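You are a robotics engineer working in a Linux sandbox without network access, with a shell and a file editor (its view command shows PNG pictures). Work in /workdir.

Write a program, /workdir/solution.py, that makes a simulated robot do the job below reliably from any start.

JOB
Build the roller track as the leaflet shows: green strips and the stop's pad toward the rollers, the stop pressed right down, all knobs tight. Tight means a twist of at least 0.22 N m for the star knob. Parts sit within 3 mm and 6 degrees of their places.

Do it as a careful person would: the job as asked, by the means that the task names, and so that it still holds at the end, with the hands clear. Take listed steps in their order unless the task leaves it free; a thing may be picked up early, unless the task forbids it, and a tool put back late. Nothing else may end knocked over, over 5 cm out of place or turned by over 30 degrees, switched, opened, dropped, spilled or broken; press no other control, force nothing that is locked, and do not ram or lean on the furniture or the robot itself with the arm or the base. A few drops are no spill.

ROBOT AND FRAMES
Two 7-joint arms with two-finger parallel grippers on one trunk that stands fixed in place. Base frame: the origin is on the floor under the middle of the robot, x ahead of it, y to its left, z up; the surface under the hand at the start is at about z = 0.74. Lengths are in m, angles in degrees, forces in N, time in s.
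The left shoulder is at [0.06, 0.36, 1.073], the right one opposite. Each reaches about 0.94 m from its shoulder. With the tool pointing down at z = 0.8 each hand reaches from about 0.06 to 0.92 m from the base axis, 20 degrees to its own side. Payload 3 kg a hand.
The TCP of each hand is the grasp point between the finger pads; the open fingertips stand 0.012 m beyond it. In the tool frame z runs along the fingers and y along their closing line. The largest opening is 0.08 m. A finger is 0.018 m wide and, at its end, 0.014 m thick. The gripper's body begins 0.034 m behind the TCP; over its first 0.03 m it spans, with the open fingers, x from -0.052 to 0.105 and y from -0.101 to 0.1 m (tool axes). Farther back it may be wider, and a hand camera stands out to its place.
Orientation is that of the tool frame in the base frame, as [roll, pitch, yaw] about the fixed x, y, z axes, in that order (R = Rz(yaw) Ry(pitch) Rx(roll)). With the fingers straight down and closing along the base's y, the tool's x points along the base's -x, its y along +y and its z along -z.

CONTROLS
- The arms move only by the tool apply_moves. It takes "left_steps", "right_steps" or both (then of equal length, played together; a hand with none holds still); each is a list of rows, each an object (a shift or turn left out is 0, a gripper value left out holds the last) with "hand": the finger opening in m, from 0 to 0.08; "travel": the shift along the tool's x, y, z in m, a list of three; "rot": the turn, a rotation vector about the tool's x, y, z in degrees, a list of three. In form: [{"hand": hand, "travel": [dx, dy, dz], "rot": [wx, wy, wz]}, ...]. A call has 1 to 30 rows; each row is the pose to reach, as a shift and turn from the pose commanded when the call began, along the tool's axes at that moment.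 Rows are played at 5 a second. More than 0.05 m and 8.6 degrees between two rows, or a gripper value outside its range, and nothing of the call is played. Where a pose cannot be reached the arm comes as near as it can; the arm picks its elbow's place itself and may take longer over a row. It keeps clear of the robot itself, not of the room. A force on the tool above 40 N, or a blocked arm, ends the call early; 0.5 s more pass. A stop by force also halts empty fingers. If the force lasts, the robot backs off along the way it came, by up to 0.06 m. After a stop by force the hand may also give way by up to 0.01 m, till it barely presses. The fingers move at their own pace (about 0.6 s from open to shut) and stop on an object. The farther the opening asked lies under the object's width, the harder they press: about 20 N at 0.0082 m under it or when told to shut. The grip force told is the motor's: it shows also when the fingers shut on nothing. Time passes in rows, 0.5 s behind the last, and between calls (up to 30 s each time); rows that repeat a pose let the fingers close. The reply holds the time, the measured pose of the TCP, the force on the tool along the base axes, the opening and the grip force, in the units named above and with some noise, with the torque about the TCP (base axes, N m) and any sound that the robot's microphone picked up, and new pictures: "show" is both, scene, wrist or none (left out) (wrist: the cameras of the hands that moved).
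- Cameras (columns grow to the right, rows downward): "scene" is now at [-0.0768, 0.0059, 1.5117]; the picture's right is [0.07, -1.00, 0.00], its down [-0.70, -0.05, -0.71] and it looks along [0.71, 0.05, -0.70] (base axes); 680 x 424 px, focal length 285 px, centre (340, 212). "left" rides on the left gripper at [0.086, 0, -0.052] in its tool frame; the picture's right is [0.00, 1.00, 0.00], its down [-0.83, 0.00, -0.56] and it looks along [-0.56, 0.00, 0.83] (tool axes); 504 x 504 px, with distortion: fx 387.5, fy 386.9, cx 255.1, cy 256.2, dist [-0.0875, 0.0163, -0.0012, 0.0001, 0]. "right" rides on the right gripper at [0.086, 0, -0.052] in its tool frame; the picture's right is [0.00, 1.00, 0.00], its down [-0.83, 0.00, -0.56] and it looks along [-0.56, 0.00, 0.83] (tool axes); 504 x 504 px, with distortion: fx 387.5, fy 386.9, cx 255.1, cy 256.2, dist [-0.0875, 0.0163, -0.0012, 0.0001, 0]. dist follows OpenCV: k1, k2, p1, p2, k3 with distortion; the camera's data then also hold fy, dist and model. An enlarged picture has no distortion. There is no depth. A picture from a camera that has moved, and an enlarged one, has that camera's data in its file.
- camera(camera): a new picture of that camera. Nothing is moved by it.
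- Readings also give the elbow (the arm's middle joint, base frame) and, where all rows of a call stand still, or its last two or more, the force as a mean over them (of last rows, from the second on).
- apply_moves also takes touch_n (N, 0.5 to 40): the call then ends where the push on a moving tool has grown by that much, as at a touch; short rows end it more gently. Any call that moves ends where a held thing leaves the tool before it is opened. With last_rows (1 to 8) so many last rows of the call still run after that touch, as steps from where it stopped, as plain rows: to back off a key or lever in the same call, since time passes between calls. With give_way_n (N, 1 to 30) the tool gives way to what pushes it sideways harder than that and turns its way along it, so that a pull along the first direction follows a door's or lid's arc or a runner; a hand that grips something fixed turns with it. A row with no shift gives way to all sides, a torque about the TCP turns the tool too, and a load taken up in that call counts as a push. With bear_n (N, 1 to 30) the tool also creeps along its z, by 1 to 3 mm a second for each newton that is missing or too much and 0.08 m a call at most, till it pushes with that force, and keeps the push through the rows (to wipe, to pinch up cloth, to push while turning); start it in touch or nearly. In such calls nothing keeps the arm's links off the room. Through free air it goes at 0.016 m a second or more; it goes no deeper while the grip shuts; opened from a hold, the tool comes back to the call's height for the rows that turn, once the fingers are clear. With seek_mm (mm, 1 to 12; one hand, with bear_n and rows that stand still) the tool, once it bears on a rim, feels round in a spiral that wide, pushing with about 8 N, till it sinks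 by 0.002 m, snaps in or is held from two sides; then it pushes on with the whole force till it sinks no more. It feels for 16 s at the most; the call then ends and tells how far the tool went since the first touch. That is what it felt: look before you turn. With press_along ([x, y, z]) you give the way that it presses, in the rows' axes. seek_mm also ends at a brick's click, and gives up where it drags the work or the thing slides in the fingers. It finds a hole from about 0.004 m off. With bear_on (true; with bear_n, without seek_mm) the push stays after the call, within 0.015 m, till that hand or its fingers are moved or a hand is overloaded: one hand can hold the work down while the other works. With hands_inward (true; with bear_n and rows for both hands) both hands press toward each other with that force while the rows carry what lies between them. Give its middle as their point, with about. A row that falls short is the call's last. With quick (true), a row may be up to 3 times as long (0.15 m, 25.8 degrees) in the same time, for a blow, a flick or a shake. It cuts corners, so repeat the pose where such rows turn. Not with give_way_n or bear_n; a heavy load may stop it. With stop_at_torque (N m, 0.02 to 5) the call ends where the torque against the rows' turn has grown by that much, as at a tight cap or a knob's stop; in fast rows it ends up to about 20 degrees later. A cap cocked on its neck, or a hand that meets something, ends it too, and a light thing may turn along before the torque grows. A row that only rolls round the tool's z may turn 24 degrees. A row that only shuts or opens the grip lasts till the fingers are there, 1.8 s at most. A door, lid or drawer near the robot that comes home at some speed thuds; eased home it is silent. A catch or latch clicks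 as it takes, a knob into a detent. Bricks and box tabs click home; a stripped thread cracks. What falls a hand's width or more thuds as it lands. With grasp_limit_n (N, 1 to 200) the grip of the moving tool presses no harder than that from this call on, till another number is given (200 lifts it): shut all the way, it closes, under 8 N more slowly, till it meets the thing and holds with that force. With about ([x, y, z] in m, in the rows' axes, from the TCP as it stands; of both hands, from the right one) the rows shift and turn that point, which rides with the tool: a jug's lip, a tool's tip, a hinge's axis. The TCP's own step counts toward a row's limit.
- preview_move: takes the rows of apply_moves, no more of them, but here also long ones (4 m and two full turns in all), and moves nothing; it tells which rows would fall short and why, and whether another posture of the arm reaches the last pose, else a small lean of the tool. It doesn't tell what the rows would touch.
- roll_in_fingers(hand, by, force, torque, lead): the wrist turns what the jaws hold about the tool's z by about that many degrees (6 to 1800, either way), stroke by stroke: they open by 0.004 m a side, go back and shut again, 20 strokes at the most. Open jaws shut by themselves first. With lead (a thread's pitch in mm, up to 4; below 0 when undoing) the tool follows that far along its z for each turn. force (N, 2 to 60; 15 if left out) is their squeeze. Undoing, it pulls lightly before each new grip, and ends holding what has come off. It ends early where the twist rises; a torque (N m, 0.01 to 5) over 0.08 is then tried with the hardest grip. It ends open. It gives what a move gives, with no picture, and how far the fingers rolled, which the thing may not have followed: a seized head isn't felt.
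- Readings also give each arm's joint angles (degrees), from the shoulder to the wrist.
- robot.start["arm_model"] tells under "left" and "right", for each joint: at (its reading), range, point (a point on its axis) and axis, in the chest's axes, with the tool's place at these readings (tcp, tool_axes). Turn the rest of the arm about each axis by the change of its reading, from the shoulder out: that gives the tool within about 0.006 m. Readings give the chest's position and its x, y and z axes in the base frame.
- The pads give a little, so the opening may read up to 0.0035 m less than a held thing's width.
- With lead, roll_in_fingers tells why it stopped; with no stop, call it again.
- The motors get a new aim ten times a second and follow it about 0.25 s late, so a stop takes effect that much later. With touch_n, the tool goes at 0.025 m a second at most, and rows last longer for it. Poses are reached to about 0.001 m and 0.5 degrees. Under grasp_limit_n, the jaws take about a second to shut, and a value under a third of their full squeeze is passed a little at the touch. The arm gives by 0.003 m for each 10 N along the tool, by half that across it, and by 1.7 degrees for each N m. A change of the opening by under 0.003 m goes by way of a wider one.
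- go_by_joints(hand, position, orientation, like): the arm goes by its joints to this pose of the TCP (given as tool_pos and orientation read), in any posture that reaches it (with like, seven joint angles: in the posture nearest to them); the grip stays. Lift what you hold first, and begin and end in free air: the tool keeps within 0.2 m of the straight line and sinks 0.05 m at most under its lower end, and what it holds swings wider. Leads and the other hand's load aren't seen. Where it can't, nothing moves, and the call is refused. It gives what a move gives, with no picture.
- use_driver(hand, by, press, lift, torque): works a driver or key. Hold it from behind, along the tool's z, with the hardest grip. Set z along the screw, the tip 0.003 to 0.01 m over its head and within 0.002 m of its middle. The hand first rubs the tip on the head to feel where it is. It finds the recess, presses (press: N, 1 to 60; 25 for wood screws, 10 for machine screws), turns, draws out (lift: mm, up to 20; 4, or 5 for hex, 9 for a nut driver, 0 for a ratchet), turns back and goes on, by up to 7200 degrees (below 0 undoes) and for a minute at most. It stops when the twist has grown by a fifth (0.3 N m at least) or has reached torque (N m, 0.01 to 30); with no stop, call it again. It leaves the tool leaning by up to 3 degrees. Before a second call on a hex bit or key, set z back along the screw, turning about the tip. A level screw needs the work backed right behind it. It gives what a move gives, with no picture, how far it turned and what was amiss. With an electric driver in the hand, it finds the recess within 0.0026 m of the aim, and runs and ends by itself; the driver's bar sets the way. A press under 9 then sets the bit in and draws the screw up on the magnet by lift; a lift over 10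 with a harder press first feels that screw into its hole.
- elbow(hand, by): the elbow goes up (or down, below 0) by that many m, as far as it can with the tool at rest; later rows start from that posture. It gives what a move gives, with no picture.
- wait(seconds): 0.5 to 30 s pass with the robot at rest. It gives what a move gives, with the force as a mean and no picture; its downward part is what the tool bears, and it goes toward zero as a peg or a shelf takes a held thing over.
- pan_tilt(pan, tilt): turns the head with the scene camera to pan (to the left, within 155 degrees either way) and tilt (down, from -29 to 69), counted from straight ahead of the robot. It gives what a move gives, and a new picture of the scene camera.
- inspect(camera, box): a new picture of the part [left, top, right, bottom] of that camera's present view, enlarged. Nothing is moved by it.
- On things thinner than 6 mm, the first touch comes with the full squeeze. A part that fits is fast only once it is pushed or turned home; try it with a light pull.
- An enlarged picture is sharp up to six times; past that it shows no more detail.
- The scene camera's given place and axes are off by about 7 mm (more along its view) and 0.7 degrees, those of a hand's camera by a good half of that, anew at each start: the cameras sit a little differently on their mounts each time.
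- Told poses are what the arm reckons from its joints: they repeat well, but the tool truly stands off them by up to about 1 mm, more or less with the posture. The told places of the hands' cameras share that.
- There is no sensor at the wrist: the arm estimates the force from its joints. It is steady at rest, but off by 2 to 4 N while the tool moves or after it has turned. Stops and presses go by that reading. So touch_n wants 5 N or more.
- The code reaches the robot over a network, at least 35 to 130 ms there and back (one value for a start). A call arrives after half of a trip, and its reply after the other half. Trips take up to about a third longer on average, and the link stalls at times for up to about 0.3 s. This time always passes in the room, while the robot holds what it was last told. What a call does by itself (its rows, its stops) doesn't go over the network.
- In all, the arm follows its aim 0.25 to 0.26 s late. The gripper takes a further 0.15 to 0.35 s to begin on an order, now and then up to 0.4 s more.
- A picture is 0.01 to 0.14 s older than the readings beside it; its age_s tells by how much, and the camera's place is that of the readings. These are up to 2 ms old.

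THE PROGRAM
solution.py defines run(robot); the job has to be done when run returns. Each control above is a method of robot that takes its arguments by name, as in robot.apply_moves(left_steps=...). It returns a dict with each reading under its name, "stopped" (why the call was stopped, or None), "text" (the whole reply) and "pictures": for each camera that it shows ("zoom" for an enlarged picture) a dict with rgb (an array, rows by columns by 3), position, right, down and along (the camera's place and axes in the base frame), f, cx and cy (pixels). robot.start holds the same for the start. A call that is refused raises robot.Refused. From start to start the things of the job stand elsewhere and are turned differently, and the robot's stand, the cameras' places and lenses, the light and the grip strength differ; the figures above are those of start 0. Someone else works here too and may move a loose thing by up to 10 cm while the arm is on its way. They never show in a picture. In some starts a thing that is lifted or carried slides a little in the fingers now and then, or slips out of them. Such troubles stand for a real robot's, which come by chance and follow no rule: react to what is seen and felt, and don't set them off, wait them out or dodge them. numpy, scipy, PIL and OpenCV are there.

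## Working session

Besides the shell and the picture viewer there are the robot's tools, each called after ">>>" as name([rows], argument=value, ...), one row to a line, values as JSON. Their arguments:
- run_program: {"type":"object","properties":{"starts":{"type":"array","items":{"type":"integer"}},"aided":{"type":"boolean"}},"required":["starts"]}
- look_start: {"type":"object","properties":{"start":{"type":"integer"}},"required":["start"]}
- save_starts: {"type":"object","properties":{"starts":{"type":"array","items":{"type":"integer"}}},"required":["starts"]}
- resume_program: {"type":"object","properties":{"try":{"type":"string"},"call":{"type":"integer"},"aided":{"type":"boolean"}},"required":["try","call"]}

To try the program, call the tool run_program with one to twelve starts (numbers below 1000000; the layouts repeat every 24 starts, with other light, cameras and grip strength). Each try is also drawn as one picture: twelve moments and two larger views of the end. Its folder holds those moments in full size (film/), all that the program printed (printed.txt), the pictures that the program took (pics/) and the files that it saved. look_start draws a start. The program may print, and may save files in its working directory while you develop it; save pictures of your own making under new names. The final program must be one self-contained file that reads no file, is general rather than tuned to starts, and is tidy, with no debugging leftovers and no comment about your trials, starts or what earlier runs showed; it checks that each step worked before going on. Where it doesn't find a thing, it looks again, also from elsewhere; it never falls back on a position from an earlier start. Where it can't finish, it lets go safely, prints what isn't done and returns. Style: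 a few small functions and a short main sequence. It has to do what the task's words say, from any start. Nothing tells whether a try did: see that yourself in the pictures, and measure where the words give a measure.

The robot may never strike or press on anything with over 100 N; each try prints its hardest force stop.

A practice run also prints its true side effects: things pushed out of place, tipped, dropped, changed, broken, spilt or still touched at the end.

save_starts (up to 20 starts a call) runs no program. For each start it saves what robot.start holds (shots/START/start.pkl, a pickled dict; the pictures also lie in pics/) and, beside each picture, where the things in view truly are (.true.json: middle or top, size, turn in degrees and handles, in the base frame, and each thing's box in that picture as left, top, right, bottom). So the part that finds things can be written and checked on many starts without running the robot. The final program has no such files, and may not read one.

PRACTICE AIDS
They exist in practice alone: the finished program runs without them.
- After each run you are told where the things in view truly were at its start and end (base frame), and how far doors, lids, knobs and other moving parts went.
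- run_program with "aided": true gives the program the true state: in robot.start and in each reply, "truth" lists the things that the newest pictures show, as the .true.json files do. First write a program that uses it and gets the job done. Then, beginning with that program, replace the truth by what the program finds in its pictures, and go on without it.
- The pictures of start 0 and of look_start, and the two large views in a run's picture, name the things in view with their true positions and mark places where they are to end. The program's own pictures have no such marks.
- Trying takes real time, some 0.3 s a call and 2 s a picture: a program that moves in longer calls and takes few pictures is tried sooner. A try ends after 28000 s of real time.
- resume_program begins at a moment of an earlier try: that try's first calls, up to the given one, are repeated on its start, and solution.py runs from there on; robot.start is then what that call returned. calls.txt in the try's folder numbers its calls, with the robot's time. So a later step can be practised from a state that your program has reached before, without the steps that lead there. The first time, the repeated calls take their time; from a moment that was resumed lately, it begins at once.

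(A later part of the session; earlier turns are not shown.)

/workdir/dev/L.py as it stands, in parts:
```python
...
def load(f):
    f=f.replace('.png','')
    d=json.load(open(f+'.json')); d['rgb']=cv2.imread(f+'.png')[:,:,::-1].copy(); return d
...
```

>>> run_program(starts=[132,133,134,135,136,137,138,139,140,141,142,143])

```text
start 132: the program ran to its end; ended at 1716 s after 882 calls; force stops 0; side effects: none; picture: runs/048_start132/film.png
truly, at the start (base frame, m): steel roller middle [0.727, 0.357, 0.76], turned -64.0 degrees; steel roller middle [0.777, 0.253, 0.76], turned -64.0 degrees; steel roller middle [0.736, -0.241, 0.76], turned -90.0 degrees; steel roller middle [0.736, -0.299, 0.76], turned -90.0 degrees; brake roller middle [0.752, 0.305, 0.76], turned -64.0 degrees; steel roller middle [0.736, -0.357, 0.76], turned -90.0 degrees; guide rail middle [0.583, 0.222, 0.75], turned -84.0 degrees; guide rail middle [0.579, -0.21, 0.75], turned -100.0 degrees; star knob middle [0.613, -0.427, 0.751], turned -117.0 degrees; star knob middle [0.707, -0.458, 0.751], turned -110.0 degrees; star knob middle [0.794, -0.426, 0.751], turned -94.0 degrees; star knob middle [0.941, -0.35, 0.751], turned -54.0 degrees; end stop middle [0.626, 0.451, 0.766], turned -73.0 degrees; roller cradle middle [0.752, 0.305, 0.749], turned -64.0 degrees; roller cradle middle [0.736, -0.299, 0.749], turned -90.0 degrees
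truly, at the end (base frame, m): steel roller middle [0.827, 0.096, 0.78], turned -90.0 degrees; steel roller middle [0.827, 0.152, 0.78], turned -90.0 degrees; steel roller middle [0.828, -0.128, 0.78], turned -90.0 degrees; steel roller middle [0.828, -0.016, 0.78], turned -90.0 degrees; brake roller middle [0.827, -0.072, 0.78], turned -90.0 degrees; steel roller middle [0.828, 0.04, 0.78], turned -90.0 degrees; guide rail middle [0.904, 0.012, 0.8], turned 90.0 degrees; guide rail middle [0.751, 0.012, 0.8], turned -90.0 degrees; star knob middle [0.906, 0.124, 0.821], turned -180.0 degrees; star knob middle [0.748, -0.1, 0.821], turned 12.0 degrees; star knob middle [0.748, 0.124, 0.821], turned -86.0 degrees; star knob middle [0.906, -0.1, 0.821], turned -23.0 degrees; end stop middle [0.827, -0.174, 0.802], turned -90.0 degrees; roller cradle middle [0.736, -0.299, 0.749], turned -90.0 degrees; roller cradle middle [0.752, 0.304, 0.749], turned -64.0 degrees
The roller track is built.

start 133: the program ran to its end; ended at 1825 s after 884 calls; force stops 2, the hardest at 40 N; side effects: none; picture: runs/048_start133/film.png
truly, at the start (base frame, m): steel roller middle [0.83, 0.347, 0.76], turned -98.0 degrees; steel roller middle [0.815, 0.232, 0.76], turned -98.0 degrees; steel roller middle [0.807, -0.245, 0.76], turned -89.0 degrees; steel roller middle [0.808, -0.303, 0.76], turned -89.0 degrees; brake roller middle [0.823, 0.289, 0.76], turned -98.0 degrees; steel roller middle [0.809, -0.361, 0.76], turned -89.0 degrees; guide rail middle [0.665, 0.17, 0.75], turned -95.0 degrees; guide rail middle [0.595, -0.246, 0.75], turned -76.0 degrees; star knob middle [0.64, -0.474, 0.751], turned -78.0 degrees; star knob middle [0.695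, -0.332, 0.751], turned -79.0 degrees; star knob middle [0.7, -0.453, 0.751], turned -87.0 degrees; star knob middle [0.878, -0.458, 0.751], turned -94.0 degrees; end stop middle [0.64, 0.385, 0.766], turned -120.0 degrees; roller cradle middle [0.823, 0.289, 0.749], turned -98.0 degrees; roller cradle middle [0.808, -0.303, 0.749], turned -89.0 degrees
truly, at the end (base frame, m): steel roller middle [0.827, 0.152, 0.78], turned -90.0 degrees; steel roller middle [0.827, 0.096, 0.78], turned -90.0 degrees; steel roller middle [0.826, -0.128, 0.78], turned -90.0 degrees; steel roller middle [0.828, -0.016, 0.78], turned -90.0 degrees; brake roller middle [0.827, -0.072, 0.78], turned -90.0 degrees; steel roller middle [0.826, 0.04, 0.78], turned -90.0 degrees; guide rail middle [0.903, 0.011, 0.8], turned 90.0 degrees; guide rail middle [0.751, 0.012, 0.8], turned -90.0 degrees; star knob middle [0.906, 0.124, 0.821], turned -137.0 degrees; star knob middle [0.748, -0.1, 0.821], turned 43.0 degrees; star knob middle [0.748, 0.124, 0.821], turned -104.0 degrees; star knob middle [0.906, -0.1, 0.821], turned -106.0 degrees; end stop middle [0.827, -0.182, 0.802], turned 90.0 degrees; roller cradle middle [0.808, -0.303, 0.749], turned -89.0 degrees; roller cradle middle [0.822, 0.288, 0.749], turned -97.0 degrees
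pass_stop: the fingers don't get round the stop
tighten_knob: stopped in row 8 (left hand): the force on the tool passed its limit at 40 N (the readings are from after the stop); the commanded pose is now the measured one
tighten_knob: stopped in row 16 (left hand): the force on the tool passed its limit at 40 N (the readings are from after the stop); the commanded pose is now the measured one
The roller track is built.

start 134: the program ran to its end; ended at 1732 s after 882 calls; force stops 0; side effects: none; picture: runs/048_start134/film.png
truly, at the start (base frame, m): steel roller middle [0.727, 0.377, 0.76], turned -96.0 degrees; steel roller middle [0.715, 0.261, 0.76], turned -96.0 degrees; steel roller middle [0.778, -0.238, 0.76], turned -90.0 degrees; steel roller middle [0.778, -0.296, 0.76], turned -90.0 degrees; brake roller middle [0.721, 0.319, 0.76], turned -96.0 degrees; steel roller middle [0.778, -0.354, 0.76], turned -90.0 degrees; guide rail middle [0.578, 0.272, 0.75], turned -92.0 degrees; guide rail middle [0.579, -0.267, 0.75], turned -85.0 degrees; star knob middle [0.667, -0.431, 0.751], turned -118.0 degrees; star knob middle [0.683, -0.486, 0.751], turned -90.0 degrees; star knob middle [0.739, -0.432, 0.751], turned -102.0 degrees; star knob middle [0.856, -0.434, 0.751], turned -69.0 degrees; end stop middle [0.755, 0.492, 0.766], turned -99.0 degrees; roller cradle middle [0.721, 0.319, 0.749], turned -96.0 degrees; roller cradle middle [0.778, -0.296, 0.749], turned -90.0 degrees
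truly, at the end (base frame, m): steel roller middle [0.827, 0.151, 0.78], turned -90.0 degrees; steel roller middle [0.827, 0.096, 0.78], turned -90.0 degrees; steel roller middle [0.827, -0.128, 0.78], turned -90.0 degrees; steel roller middle [0.828, -0.016, 0.78], turned -90.0 degrees; brake roller middle [0.829, -0.072, 0.78], turned -90.0 degrees; steel roller middle [0.828, 0.04, 0.78], turned -90.0 degrees; guide rail middle [0.903, 0.012, 0.8], turned 90.0 degrees; guide rail middle [0.751, 0.011, 0.8], turned -90.0 degrees; star knob middle [0.906, 0.124, 0.821], turned 174.0 degrees; star knob middle [0.748, -0.1, 0.821], turned -1.0 degrees; star knob middle [0.748, 0.124, 0.821], turned -95.0 degrees; star knob middle [0.906, -0.1, 0.821], turned -38.0 degrees; end stop middle [0.827, -0.174, 0.802], turned -90.0 degrees; roller cradle middle [0.721, 0.32, 0.749], turned -96.0 degrees; roller cradle middle [0.778, -0.297, 0.749], turned -90.0 degrees
fit_far_rail: stopped in row 8 (left hand): the held thing left the tool; the commanded pose is now the measured one
The roller track is built.

start 135: the program ran to its end; ended at 1699 s after 842 calls; force stops 0; side effects: none; picture: runs/048_start135/film.png
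truly, at the start (base frame, m): steel roller middle [0.786, 0.357, 0.76], turned -89.0 degrees; steel roller middle [0.788, 0.241, 0.76], turned -89.0 degrees; steel roller middle [0.778, -0.254, 0.76], turned -99.0 degrees; steel roller middle [0.769, -0.311, 0.76], turned -99.0 degrees; brake roller middle [0.787, 0.299, 0.76], turned -89.0 degrees; steel roller middle [0.76, -0.369, 0.76], turned -99.0 degrees; guide rail middle [0.652, 0.247, 0.75], turned -93.0 degrees; guide rail middle [0.559, -0.24, 0.75], turned -91.0 degrees; star knob middle [0.646, -0.473, 0.751], turned -70.0 degrees; star knob middle [0.815, -0.5, 0.751], turned -93.0 degrees; star knob middle [0.902, -0.371, 0.751], turned -55.0 degrees; star knob middle [0.752, -0.486, 0.751], turned -100.0 degrees; end stop middle [0.802, 0.476, 0.766], turned -98.0 degrees; roller cradle middle [0.787, 0.299, 0.749], turned -89.0 degrees; roller cradle middle [0.769, -0.311, 0.749], turned -99.0 degrees
truly, at the end (base frame, m): steel roller middle [0.828, 0.096, 0.78], turned -90.0 degrees; steel roller middle [0.828, 0.152, 0.78], turned -90.0 degrees; steel roller middle [0.827, -0.128, 0.78], turned -90.0 degrees; steel roller middle [0.827, -0.016, 0.78], turned -90.0 degrees; brake roller middle [0.827, -0.072, 0.78], turned -90.0 degrees; steel roller middle [0.827, 0.04, 0.78], turned -90.0 degrees; guide rail middle [0.903, 0.012, 0.8], turned 90.0 degrees; guide rail middle [0.751, 0.012, 0.8], turned -90.0 degrees; star knob middle [0.906, 0.124, 0.821], turned -131.0 degrees; star knob middle [0.748, 0.124, 0.821], turned -90.0 degrees; star knob middle [0.906, -0.1, 0.821], turned -33.0 degrees; star knob middle [0.748, -0.1, 0.821], turned -4.0 degrees; end stop middle [0.827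, -0.174, 0.802], turned -90.0 degrees; roller cradle middle [0.769, -0.311, 0.749], turned -99.0 degrees; roller cradle middle [0.787, 0.298, 0.749], turned -89.0 degrees
The roller track is built.

start 136: the program ran to its end; ended at 1932 s after 958 calls; force stops 0; side effects: none; picture: runs/048_start136/film.png
truly, at the start (base frame, m): steel roller middle [0.753, 0.361, 0.76], turned -72.0 degrees; steel roller middle [0.788, 0.25, 0.76], turned -72.0 degrees; steel roller middle [0.82, -0.259, 0.76], turned -88.0 degrees; steel roller middle [0.822, -0.317, 0.76], turned -88.0 degrees; brake roller middle [0.77, 0.306, 0.76], turned -72.0 degrees; steel roller middle [0.824, -0.375, 0.76], turned -88.0 degrees; guide rail middle [0.576, 0.266, 0.75], turned -86.0 degrees; guide rail middle [0.644, -0.235, 0.75], turned -64.0 degrees; star knob middle [0.668, -0.423, 0.751], turned -75.0 degrees; star knob middle [0.78, -0.507, 0.751], turned -96.0 degrees; star knob middle [0.781, -0.445, 0.751], turned -69.0 degrees; star knob middle [0.892, -0.491, 0.751], turned -56.0 degrees; end stop middle [0.772, 0.452, 0.766], turned -79.0 degrees; roller cradle middle [0.822, -0.317, 0.749], turned -88.0 degrees; roller cradle middle [0.77, 0.306, 0.749], turned -72.0 degrees
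truly, at the end (base frame, m): steel roller middle [0.827, 0.096, 0.78], turned -90.0 degrees; steel roller middle [0.827, 0.152, 0.78], turned -90.0 degrees; steel roller middle [0.827, -0.128, 0.78], turned -90.0 degrees; steel roller middle [0.827, 0.04, 0.78], turned -90.0 degrees; brake roller middle [0.828, -0.073, 0.78], turned -90.0 degrees; steel roller middle [0.827, -0.016, 0.78], turned -90.0 degrees; guide rail middle [0.903, 0.012, 0.8], turned 90.0 degrees; guide rail middle [0.751, 0.011, 0.8], turned -90.0 degrees; star knob middle [0.906, 0.124, 0.821], turned -168.0 degrees; star knob middle [0.748, 0.124, 0.821], turned -93.0 degrees; star knob middle [0.748, -0.1, 0.821], turned 176.0 degrees; star knob middle [0.906, -0.1, 0.821], turned -39.0 degrees; end stop middle [0.827, -0.174, 0.802], turned -90.0 degrees; roller cradle middle [0.77, 0.307, 0.749], turned -73.0 degrees; roller cradle middle [0.822, -0.316, 0.749], turned -88.0 degrees
start_knob: the knob's thread hasn't taken
start_knob: stopped in row 20 (right hand): the held thing left the tool; the commanded pose is now the measured one
start_knob: the knob has slipped out
start_knob: the fingers don't get round the knob
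The roller track is built.

start 137: the program ran to its end; ended at 1761 s after 899 calls; force stops 0; side effects: none; picture: runs/048_start137/film.png
truly, at the start (base frame, m): steel roller middle [0.731, 0.347, 0.76], turned -92.0 degrees; steel roller middle [0.727, 0.232, 0.76], turned -92.0 degrees; steel roller middle [0.713, -0.253, 0.76], turned -89.0 degrees; steel roller middle [0.714, -0.311, 0.76], turned -89.0 degrees; brake roller middle [0.729, 0.289, 0.76], turned -92.0 degrees; steel roller middle [0.715, -0.369, 0.76], turned -89.0 degrees; guide rail middle [0.588, 0.245, 0.75], turned -80.0 degrees; guide rail middle [0.582, -0.296, 0.75], turned -87.0 degrees; star knob middle [0.755, -0.508, 0.751], turned -82.0 degrees; star knob middle [0.723, -0.44, 0.751], turned -93.0 degrees; star knob middle [0.79, -0.436, 0.751], turned -58.0 degrees; star knob middle [0.919, -0.488, 0.751], turned -86.0 degrees; end stop middle [0.788, 0.441, 0.766], turned -83.0 degrees; roller cradle middle [0.729, 0.289, 0.749], turned -92.0 degrees; roller cradle middle [0.714, -0.311, 0.749], turned -89.0 degrees
truly, at the end (base frame, m): steel roller middle [0.828, 0.096, 0.78], turned -90.0 degrees; steel roller middle [0.828, 0.152, 0.78], turned -90.0 degrees; steel roller middle [0.827, 0.04, 0.78], turned -90.0 degrees; steel roller middle [0.827, -0.128, 0.78], turned -90.0 degrees; brake roller middle [0.828, -0.073, 0.78], turned -90.0 degrees; steel roller middle [0.827, -0.016, 0.78], turned -90.0 degrees; guide rail middle [0.903, 0.012, 0.8], turned 90.0 degrees; guide rail middle [0.751, 0.012, 0.8], turned -90.0 degrees; star knob middle [0.748, -0.1, 0.821], turned 51.0 degrees; star knob middle [0.906, 0.124, 0.821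], turned -180.0 degrees; star knob middle [0.748, 0.124, 0.821], turned -34.0 degrees; star knob middle [0.906, -0.1, 0.821], turned -93.0 degrees; end stop middle [0.827, -0.174, 0.802], turned -90.0 degrees; roller cradle middle [0.743, -0.298, 0.749], turned -91.0 degrees; roller cradle middle [0.729, 0.292, 0.749], turned -92.0 degrees
fit_roller: stopped in row 8 (left hand): the held thing left the tool; the commanded pose is now the measured one
fit_roller: stopped in row 11 (right hand): the held thing left the tool; the commanded pose is now the measured one
fit_roller: the fingers don't get round the steel roller
fit_roller: the fingers don't get round the steel roller
fit_roller: the fingers don't get round the steel roller
The roller track is built.

start 138: the program ran to its end; ended at 1703 s after 891 calls; force stops 0; side effects: none; picture: runs/048_start138/film.png
truly, at the start (base frame, m): steel roller middle [0.821, 0.359, 0.76], turned -112.0 degrees; steel roller middle [0.777, 0.252, 0.76], turned -112.0 degrees; steel roller middle [0.768, -0.232, 0.76], turned -92.0 degrees; steel roller middle [0.767, -0.29, 0.76], turned -92.0 degrees; brake roller middle [0.799, 0.305, 0.76], turned -112.0 degrees; steel roller middle [0.765, -0.348, 0.76], turned -92.0 degrees; guide rail middle [0.555, 0.19, 0.75], turned -87.0 degrees; guide rail middle [0.566, -0.323, 0.75], turned -100.0 degrees; star knob middle [0.644, -0.383, 0.751], turned -64.0 degrees; star knob middle [0.733, -0.475, 0.751], turned -64.0 degrees; star knob middle [0.781, -0.414, 0.751], turned -83.0 degrees; star knob middle [0.919, -0.47, 0.751], turned -95.0 degrees; end stop middle [0.676, 0.47, 0.766], turned -76.0 degrees; roller cradle middle [0.767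, -0.29, 0.749], turned -92.0 degrees
truly, at the end (base frame, m): steel roller middle [0.827, 0.152, 0.78], turned -90.0 degrees; steel roller middle [0.827, 0.096, 0.78], turned -90.0 degrees; steel roller middle [0.827, -0.128, 0.78], turned 90.0 degrees; steel roller middle [0.827, -0.016, 0.78], turned -90.0 degrees; brake roller middle [0.828, -0.072, 0.78], turned -90.0 degrees; steel roller middle [0.828, 0.04, 0.78], turned -90.0 degrees; guide rail middle [0.904, 0.012, 0.8], turned 90.0 degrees; guide rail middle [0.751, 0.012, 0.8], turned -90.0 degrees; star knob middle [0.906, 0.124, 0.821], turned -124.0 degrees; star knob middle [0.748, -0.1, 0.821], turned 59.0 degrees; star knob middle [0.748, 0.124, 0.821], turned -84.0 degrees; star knob middle [0.906, -0.1, 0.821], turned -85.0 degrees; end stop middle [0.827, -0.174, 0.802], turned -90.0 degrees; roller cradle middle [0.768, -0.289, 0.749], turned -92.0 degrees; roller cradle middle [0.798, 0.304, 0.749], turned -112.0 degrees
pass_stop: stopped in row 10 (left hand): the held thing left the tool; the commanded pose is now the measured one
fit_far_rail: the rail has moved
The roller track is built.

start 139: the program ran to its end; ended at 1656 s after 856 calls; force stops 0; side effects: none; picture: runs/048_start139/film.png
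truly, at the start (base frame, m): steel roller middle [0.854, 0.341, 0.76], turned -92.0 degrees; steel roller middle [0.85, 0.225, 0.76], turned -92.0 degrees; steel roller middle [0.751, -0.243, 0.76], turned -88.0 degrees; steel roller middle [0.753, -0.301, 0.76], turned -88.0 degrees; brake roller middle [0.852, 0.283, 0.76], turned -92.0 degrees; steel roller middle [0.755, -0.359, 0.76], turned -88.0 degrees; guide rail middle [0.65, 0.257, 0.75], turned -115.0 degrees; guide rail middle [0.59, -0.201, 0.75], turned -94.0 degrees; star knob middle [0.64, -0.399, 0.751], turned -73.0 degrees; star knob middle [0.819, -0.503, 0.751], turned -90.0 degrees; star knob middle [0.766, -0.442, 0.751], turned -121.0 degrees; star knob middle [0.892, -0.373, 0.751], turned -96.0 degrees; end stop middle [0.775, 0.483, 0.766], turned -115.0 degrees
truly, at the end (base frame, m): steel roller middle [0.826, 0.096, 0.78], turned -90.0 degrees; steel roller middle [0.828, 0.152, 0.78], turned -90.0 degrees; steel roller middle [0.826, -0.128, 0.78], turned -90.0 degrees; steel roller middle [0.826, 0.04, 0.78], turned -90.0 degrees; brake roller middle [0.827, -0.072, 0.78], turned -90.0 degrees; steel roller middle [0.827, -0.016, 0.78], turned -90.0 degrees; guide rail middle [0.903, 0.011, 0.8], turned 90.0 degrees; guide rail middle [0.751, 0.012, 0.8], turned -90.0 degrees; star knob middle [0.906, 0.124, 0.821], turned -139.0 degrees; star knob middle [0.748, 0.124, 0.821], turned -100.0 degrees; star knob middle [0.748, -0.1, 0.821], turned -10.0 degrees; star knob middle [0.906, -0.1, 0.821], turned -107.0 degrees; end stop middle [0.827, -0.174, 0.802], turned -90.0 degrees; roller cradle middle [0.753, -0.3, 0.749], turned -88.0 degrees; roller cradle middle [0.852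, 0.281, 0.749], turned -92.0 degrees
The roller track is built.

start 140: the program ran to its end; ended at 687 s after 406 calls; force stops 0; side effects: none; picture: runs/048_start140/film.png
truly, at the start (base frame, m): steel roller middle [0.745, 0.354, 0.76], turned -104.0 degrees; steel roller middle [0.718, 0.241, 0.76], turned -104.0 degrees; steel roller middle [0.73, -0.248, 0.76], turned -77.0 degrees; steel roller middle [0.744, -0.305, 0.76], turned -77.0 degrees; brake roller middle [0.732, 0.298, 0.76], turned -104.0 degrees; steel roller middle [0.757, -0.361, 0.76], turned -77.0 degrees; guide rail middle [0.586, 0.297, 0.75], turned -82.0 degrees; guide rail middle [0.577, -0.276, 0.75], turned -102.0 degrees; star knob middle [0.725, -0.512, 0.751], turned -89.0 degrees; star knob middle [0.778, -0.508, 0.751], turned -85.0 degrees; star knob middle [0.724, -0.448, 0.751], turned -56.0 degrees; end stop middle [0.785, 0.461, 0.766], turned -87.0 degrees; roller cradle middle [0.732, 0.298, 0.749], turned -104.0 degrees; roller cradle middle [0.744, -0.305, 0.749], turned -77.0 degrees
truly, at the end (base frame, m): steel roller middle [0.827, 0.152, 0.78], turned -90.0 degrees; steel roller middle [0.827, 0.096, 0.78], turned -90.0 degrees; steel roller middle [0.829, 0.04, 0.78], turned -90.0 degrees; steel roller middle [0.827, -0.016, 0.78], turned -90.0 degrees; brake roller middle [0.828, -0.072, 0.78], turned -90.0 degrees; steel roller middle [0.828, -0.128, 0.78], turned -90.0 degrees; guide rail middle [0.903, 0.012, 0.8], turned 90.0 degrees; guide rail middle [0.577, -0.276, 0.75], turned -102.0 degrees; star knob middle [0.725, -0.512, 0.751], turned -89.0 degrees; star knob middle [0.778, -0.508, 0.751], turned -85.0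 degrees; star knob middle [0.724, -0.448, 0.751], turned -56.0 degrees; star knob middle [0.889, -0.433, 0.751], turned -90.0 degrees; end stop middle [0.827, -0.174, 0.802], turned -90.0 degrees; roller cradle middle [0.744, -0.305, 0.749], turned -77.0 degrees; roller cradle middle [0.731, 0.294, 0.749], turned -102.0 degrees
fit_near_rail: the rail has moved
fit_near_rail: the rail has moved
fit_near_rail: the rail has moved
fit_near_rail: the rail has moved
fit_near_rail: the rail has moved
fit_near_rail: the rail has moved
fit_near_rail: the rail has moved
fit_near_rail: the rail has moved
fit_near_rail: the rail has moved
fit_near_rail: the rail has moved
Not done: fit_near_rail, pass_knob, start_knob, tighten_knob

start 141: the program ran to its end; ended at 1732 s after 871 calls; force stops 1, the hardest at 40 N; side effects: none; picture: runs/048_start141/film.png
truly, at the start (base frame, m): steel roller middle [0.826, 0.362, 0.76], turned -85.0 degrees; steel roller middle [0.836, 0.246, 0.76], turned -85.0 degrees; steel roller middle [0.761, -0.268, 0.76], turned -94.0 degrees; steel roller middle [0.757, -0.326, 0.76], turned -94.0 degrees; brake roller middle [0.831, 0.304, 0.76], turned -85.0 degrees; steel roller middle [0.752, -0.384, 0.76], turned -94.0 degrees; guide rail middle [0.598, 0.162, 0.75], turned -85.0 degrees; guide rail middle [0.608, -0.324, 0.75], turned -91.0 degrees; star knob middle [0.542, -0.401, 0.751], turned -86.0 degrees; star knob middle [0.71, -0.481, 0.751], turned -113.0 degrees; star knob middle [0.782, -0.46, 0.751], turned -67.0 degrees; star knob middle [0.897, -0.337, 0.751], turned -57.0 degrees; end stop middle [0.626, 0.372, 0.766], turned -83.0 degrees; roller cradle middle [0.757, -0.326, 0.749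], turned -94.0 degrees
truly, at the end (base frame, m): steel roller middle [0.826, 0.096, 0.78], turned -90.0 degrees; steel roller middle [0.828, 0.152, 0.78], turned -90.0 degrees; steel roller middle [0.826, -0.128, 0.78], turned -90.0 degrees; steel roller middle [0.827, -0.016, 0.78], turned -90.0 degrees; brake roller middle [0.827, -0.072, 0.78], turned -90.0 degrees; steel roller middle [0.826, 0.039, 0.78], turned -90.0 degrees; guide rail middle [0.904, 0.012, 0.8], turned 90.0 degrees; guide rail middle [0.751, 0.011, 0.8], turned -90.0 degrees; star knob middle [0.906, 0.124, 0.821], turned -127.0 degrees; star knob middle [0.748, -0.1, 0.821], turned -2.0 degrees; star knob middle [0.748, 0.124, 0.821], turned -36.0 degrees; star knob middle [0.906, -0.1, 0.821], turned -34.0 degrees; end stop middle [0.827, -0.174, 0.802], turned -90.0 degrees; roller cradle middle [0.757, -0.326, 0.749], turned -94.0 degrees; roller cradle middle [0.831, 0.302, 0.749], turned -85.0 degrees
start_knob: stopped in row 5 (left hand): the force on the tool passed its limit at 40 N (the readings are from after the stop); the commanded pose is now the measured one
The roller track is built.

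start 142: the program ran to its end; ended at 1864 s after 963 calls; force stops 0; side effects: none; picture: runs/048_start142/film.png
truly, at the start (base frame, m): steel roller middle [0.765, 0.347, 0.76], turned -103.0 degrees; steel roller middle [0.74, 0.233, 0.76], turned -103.0 degrees; steel roller middle [0.713, -0.239, 0.76], turned -88.0 degrees; steel roller middle [0.716, -0.297, 0.76], turned -88.0 degrees; brake roller middle [0.752, 0.29, 0.76], turned -103.0 degrees; steel roller middle [0.718, -0.354, 0.76], turned -88.0 degrees; guide rail middle [0.595, 0.322, 0.75], turned -76.0 degrees; guide rail middle [0.593, -0.272, 0.75], turned -94.0 degrees; star knob middle [0.752, -0.518, 0.751], turned -60.0 degrees; star knob middle [0.856, -0.343, 0.751], turned -70.0 degrees; star knob middle [0.914, -0.323, 0.751], turned -71.0 degrees; star knob middle [0.809, -0.427, 0.751], turned -75.0 degrees; end stop middle [0.784, 0.456, 0.766], turned -58.0 degrees; roller cradle middle [0.716, -0.297, 0.749], turned -88.0 degrees
truly, at the end (base frame, m): steel roller middle [0.827, 0.152, 0.78], turned -90.0 degrees; steel roller middle [0.828, 0.096, 0.78], turned -90.0 degrees; steel roller middle [0.828, -0.128, 0.78], turned -90.0 degrees; steel roller middle [0.826, 0.04, 0.78], turned -90.0 degrees; brake roller middle [0.827, -0.072, 0.78], turned -90.0 degrees; steel roller middle [0.827, -0.016, 0.78], turned -90.0 degrees; guide rail middle [0.904, 0.012, 0.8], turned 90.0 degrees; guide rail middle [0.751, 0.012, 0.8], turned -90.0 degrees; star knob middle [0.906, 0.124, 0.821], turned -126.0 degrees; star knob middle [0.748, 0.124, 0.821], turned -91.0 degrees; star knob middle [0.906, -0.1, 0.821], turned -92.0 degrees; star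 knob middle [0.748, -0.1, 0.821], turned -55.0 degrees; end stop middle [0.827, -0.174, 0.802], turned -90.0 degrees; roller cradle middle [0.716, -0.297, 0.749], turned -87.0 degrees; roller cradle middle [0.753, 0.291, 0.749], turned -103.0 degrees
start_knob: the knob's thread hasn't taken
start_knob: the knob's thread hasn't taken
start_knob: the knob's thread hasn't taken
start_knob: the knob's thread hasn't taken
start_knob: the knob's thread hasn't taken
The roller track is built.

start 143: the program ran to its end; ended at 1854 s after 948 calls; force stops 0; side effects: none; picture: runs/048_start143/film.png
truly, at the start (base frame, m): steel roller middle [0.842, 0.346, 0.76], turned -96.0 degrees; steel roller middle [0.83, 0.23, 0.76], turned -96.0 degrees; steel roller middle [0.854, -0.248, 0.76], turned -92.0 degrees; steel roller middle [0.852, -0.306, 0.76], turned -92.0 degrees; brake roller middle [0.836, 0.288, 0.76], turned -96.0 degrees; steel roller middle [0.851, -0.364, 0.76], turned -92.0 degrees; guide rail middle [0.662, 0.193, 0.75], turned -107.0 degrees; guide rail middle [0.613, -0.258, 0.75], turned -104.0 degrees; star knob middle [0.736, -0.515, 0.751], turned -126.0 degrees; star knob middle [0.722, -0.454, 0.751], turned -119.0 degrees; star knob middle [0.661, -0.467, 0.751], turned -56.0 degrees; star knob middle [0.89, -0.487, 0.751], turned -72.0 degrees; end stop middle [0.822, 0.458, 0.766], turned -59.0 degrees; roller cradle middle [0.852, -0.306, 0.749], turned -92.0 degrees
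truly, at the end (base frame, m): steel roller middle [0.827, 0.096, 0.78], turned -90.0 degrees; steel roller middle [0.828, 0.152, 0.78], turned -90.0 degrees; steel roller middle [0.827, -0.128, 0.78], turned -90.0 degrees; steel roller middle [0.827, -0.017, 0.78], turned -90.0 degrees; brake roller middle [0.827, -0.072, 0.78], turned -90.0 degrees; steel roller middle [0.826, 0.04, 0.78], turned -90.0 degrees; guide rail middle [0.903, 0.012, 0.8], turned 90.0 degrees; guide rail middle [0.751, 0.012, 0.8], turned -90.0 degrees; star knob middle [0.748, 0.124, 0.821], turned -92.0 degrees; star knob middle [0.748, -0.1, 0.821], turned 0.0 degrees; star knob middle [0.906, 0.124, 0.821], turned -119.0 degrees; star knob middle [0.906, -0.1, 0.821], turned -76.0 degrees; end stop middle [0.827, -0.174, 0.802], turned -90.0 degrees; roller cradle middle [0.852, -0.305, 0.749], turned -92.0 degrees; roller cradle middle [0.837, 0.292, 0.749], turned -96.0 degrees
fit_far_rail: stopped in row 9 (left hand): the held thing left the tool; the commanded pose is now the measured one
pass_knob: the knob has slipped out
start_knob: the knob isn't seen where it should be
start_knob: the knob's thread hasn't taken
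start_knob: stopped in row 8 (right hand): the held thing left the tool; the commanded pose is now the measured one
The roller track is built.
```

```bash
cd /workdir; ls runs/048_start133 runs/048_start133/pics | head -20; ls runs/048_start133/pics | wc -l; sed -n 1,14p runs/048_start133/calls.txt | cut -c1-160; python3 - <<'E'
import glob,json,os,numpy as np
for r,lo,hi in (('048_start133',44,72),('048_start140',84,110)):
    fs=sorted(glob.glob(f'runs/{r}/pics/*.png'),key=lambda f:int(os.path.basename(f).split('_')[0]))
    for f in fs[lo:hi]:
        d=json.load(open(f[:-4]+'.json')); print(r[-3:],os.path.basename(f),np.round(1000*np.array(d['position'])-(827,12,740)),np.round(d['along'],2))
E
```

```text
runs/048_start133:
calls.txt
film
film.png
pics
printed.txt
solution.py

runs/048_start133/pics:
000_left.json
000_left.png
000_right.json
000_right.png
000_scene.json
000_scene.png
006_right.json
006_right.png
009_right.json
009_right.png
011_right.json
404
1 1.1 s wait
2 2.3 s wait
3 5.6 s go_by_joints
4 8.0 s apply_moves
5 8.1 s camera
6 11.0 s apply_moves
7 11.2 s camera
8 14.0 s apply_moves
9 14.2 s camera
10 16.2 s apply_moves
11 16.4 s camera
12 21.9 s apply_moves
13 24.4 s go_by_joints
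14 27.4 s apply_moves
133 137_left.png [ 24. -78. 149.] [-0.12 -0.06 -0.99]
133 139_left.png [ 24. -78. 129.] [-0.13 -0.06 -0.99]
133 142_left.png [ 24. -74. 187.] [-0.13 -0.06 -0.99]
133 147_right.png [ -88. -407.  415.] [-0.    0.16 -0.99]
133 149_right.png [  65. -266.  232.] [-0.37  0.01 -0.93]
133 153_right.png [  52. -257.   84.] [-0.45 -0.   -0.9 ]
133 156_right.png [  71. -141.  144.] [-0.44  0.   -0.9 ]
133 158_right.png [  70. -141.  126.] [-0.42  0.   -0.91]
133 161_right.png [  70. -141.  107.] [-0.43  0.   -0.9 ]
133 164_right.png [  70. -141.  165.] [-0.43  0.   -0.9 ]
133 168_left.png [-95. 406. 414.] [-0.   -0.17 -0.99]
133 171_left.png [-266.  415.  206.] [ 0.38 -0.2  -0.9 ]
133 178_left.png [-263.  417.  207.] [ 0.36 -0.22 -0.9 ]
133 182_left.png [-192.  437.  414.] [-0.   -0.16 -0.99]
133 185_left.png [-211.  401.  207.] [ 0.38 -0.19 -0.91]
133 188_left.png [-218.  407.   78.] [ 0.62 -0.32 -0.72]
133 191_left.png [-78.  93. 154.] [ 0.   -0.7  -0.71]
133 193_left.png [-78.  95. 134.] [ 0.   -0.7  -0.71]
133 196_left.png [-77.  94. 127.] [ 0.   -0.7  -0.71]
133 202_right.png [-74. -87. 257.] [-0.    0.43 -0.9 ]
133 206_right.png [-81.  85. 143.] [-0.   -0.56 -0.83]
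133 210_right.png [  88. -187.  168.] [-0.56 -0.   -0.83]
133 213_right.png [  91. -194.  153.] [-0.58  0.01 -0.81]
133 215_right.png [  87. -195.  149.] [-0.56 -0.01 -0.83]
133 217_right.png [  87. -194.  136.] [-0.56 -0.01 -0.83]
133 225_right.png [  66. -246.  199.] [-0.43  0.36 -0.83]
133 230_left.png [-96. 407. 414.] [-0.   -0.16 -0.99]
133 232_left.png [-161.  209.  337.] [-0.01 -0.16 -0.99]
140 264_right.png [ 127. -134.  198.] [-0.12  0.21 -0.97]
140 267_left.png [120. 134. 196.] [-0.12 -0.22 -0.97]
140 268_right.png [ 125. -134.  195.] [-0.12  0.21 -0.97]
140 270_left.png [120. 134. 196.] [-0.12 -0.22 -0.97]
140 271_right.png [ 125. -134.  195.] [-0.12  0.21 -0.97]
140 273_left.png [119. 134. 195.] [-0.12 -0.22 -0.97]
140 274_right.png [ 124. -134.  194.] [-0.12  0.21 -0.97]
140 276_left.png [120. 134. 186.] [-0.12 -0.22 -0.97]
140 277_right.png [ 124. -134.  186.] [-0.12  0.21 -0.97]
140 280_left.png [ 98. 142. 220.] [-0.12 -0.23 -0.97]
140 281_right.png [ 102. -143.  219.] [-0.12  0.23 -0.97]
140 288_right.png [ -90. -405.  414.] [-0.    0.16 -0.99]
140 290_right.png [-258. -338.  334.] [ 0.04  0.15 -0.99]
140 292_right.png [-148. -309.  158.] [-0.55  0.12 -0.83]
140 295_right.png [-265. -372.   67.] [ 0.12  0.55 -0.83]
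140 305_right.png [ -90. -405.  414.] [-0.    0.16 -0.99]
140 307_right.png [-257. -337.  334.] [ 0.04  0.15 -0.99]
140 309_right.png [-150. -310.  158.] [-0.55  0.12 -0.83]
140 312_right.png [-266. -372.   67.] [ 0.12  0.55 -0.83]
140 322_right.png [ -90. -405.  413.] [-0.    0.16 -0.99]
140 324_right.png [-257. -338.  335.] [ 0.04  0.15 -0.99]
140 326_right.png [-149. -310.  158.] [-0.55  0.12 -0.82]
140 330_right.png [-266. -372.   68.] [ 0.12  0.55 -0.83]
140 339_right.png [ -90. -405.  414.] [ 0.    0.16 -0.99]
140 341_right.png [-258. -338.  334.] [ 0.03  0.15 -0.99]
140 343_right.png [-149. -309.  158.] [-0.55  0.12 -0.83]
```

```bash
cd /workdir; cat > dev/pf <<'E'
#!/usr/bin/env python3
# montage by file number: pf cols scale RUN n n n
import sys,glob,cv2,numpy as np
cols,sc=int(sys.argv[1]),float(sys.argv[2]); ims=[]
for a in sys.argv[3:]:
    if '_' in a: run=a.replace('_','_start'); continue
    im=cv2.resize(cv2.imread(glob.glob(f'/workdir/runs/{run}/pics/{int(a):03d}_*.png')[0]),(int(504*sc),)*2,interpolation=cv2.INTER_CUBIC); cv2.putText(im,a,(3,14),0,.5,(0,255,255),1); ims.append(im)
ims+=[0*ims[0]]*(-len(ims)%cols)
cv2.imwrite('/workdir/tmp/m.jpg',np.vstack([np.hstack(ims[i:i+cols]) for i in range(0,len(ims),cols)]))
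E
chmod +x dev/pf; dev/pf 4 0.75 048_133 168 171 178 182 185 188 191 196 202 206 217 225 048_140 288 290 292 295
```

```text
(no output)
```

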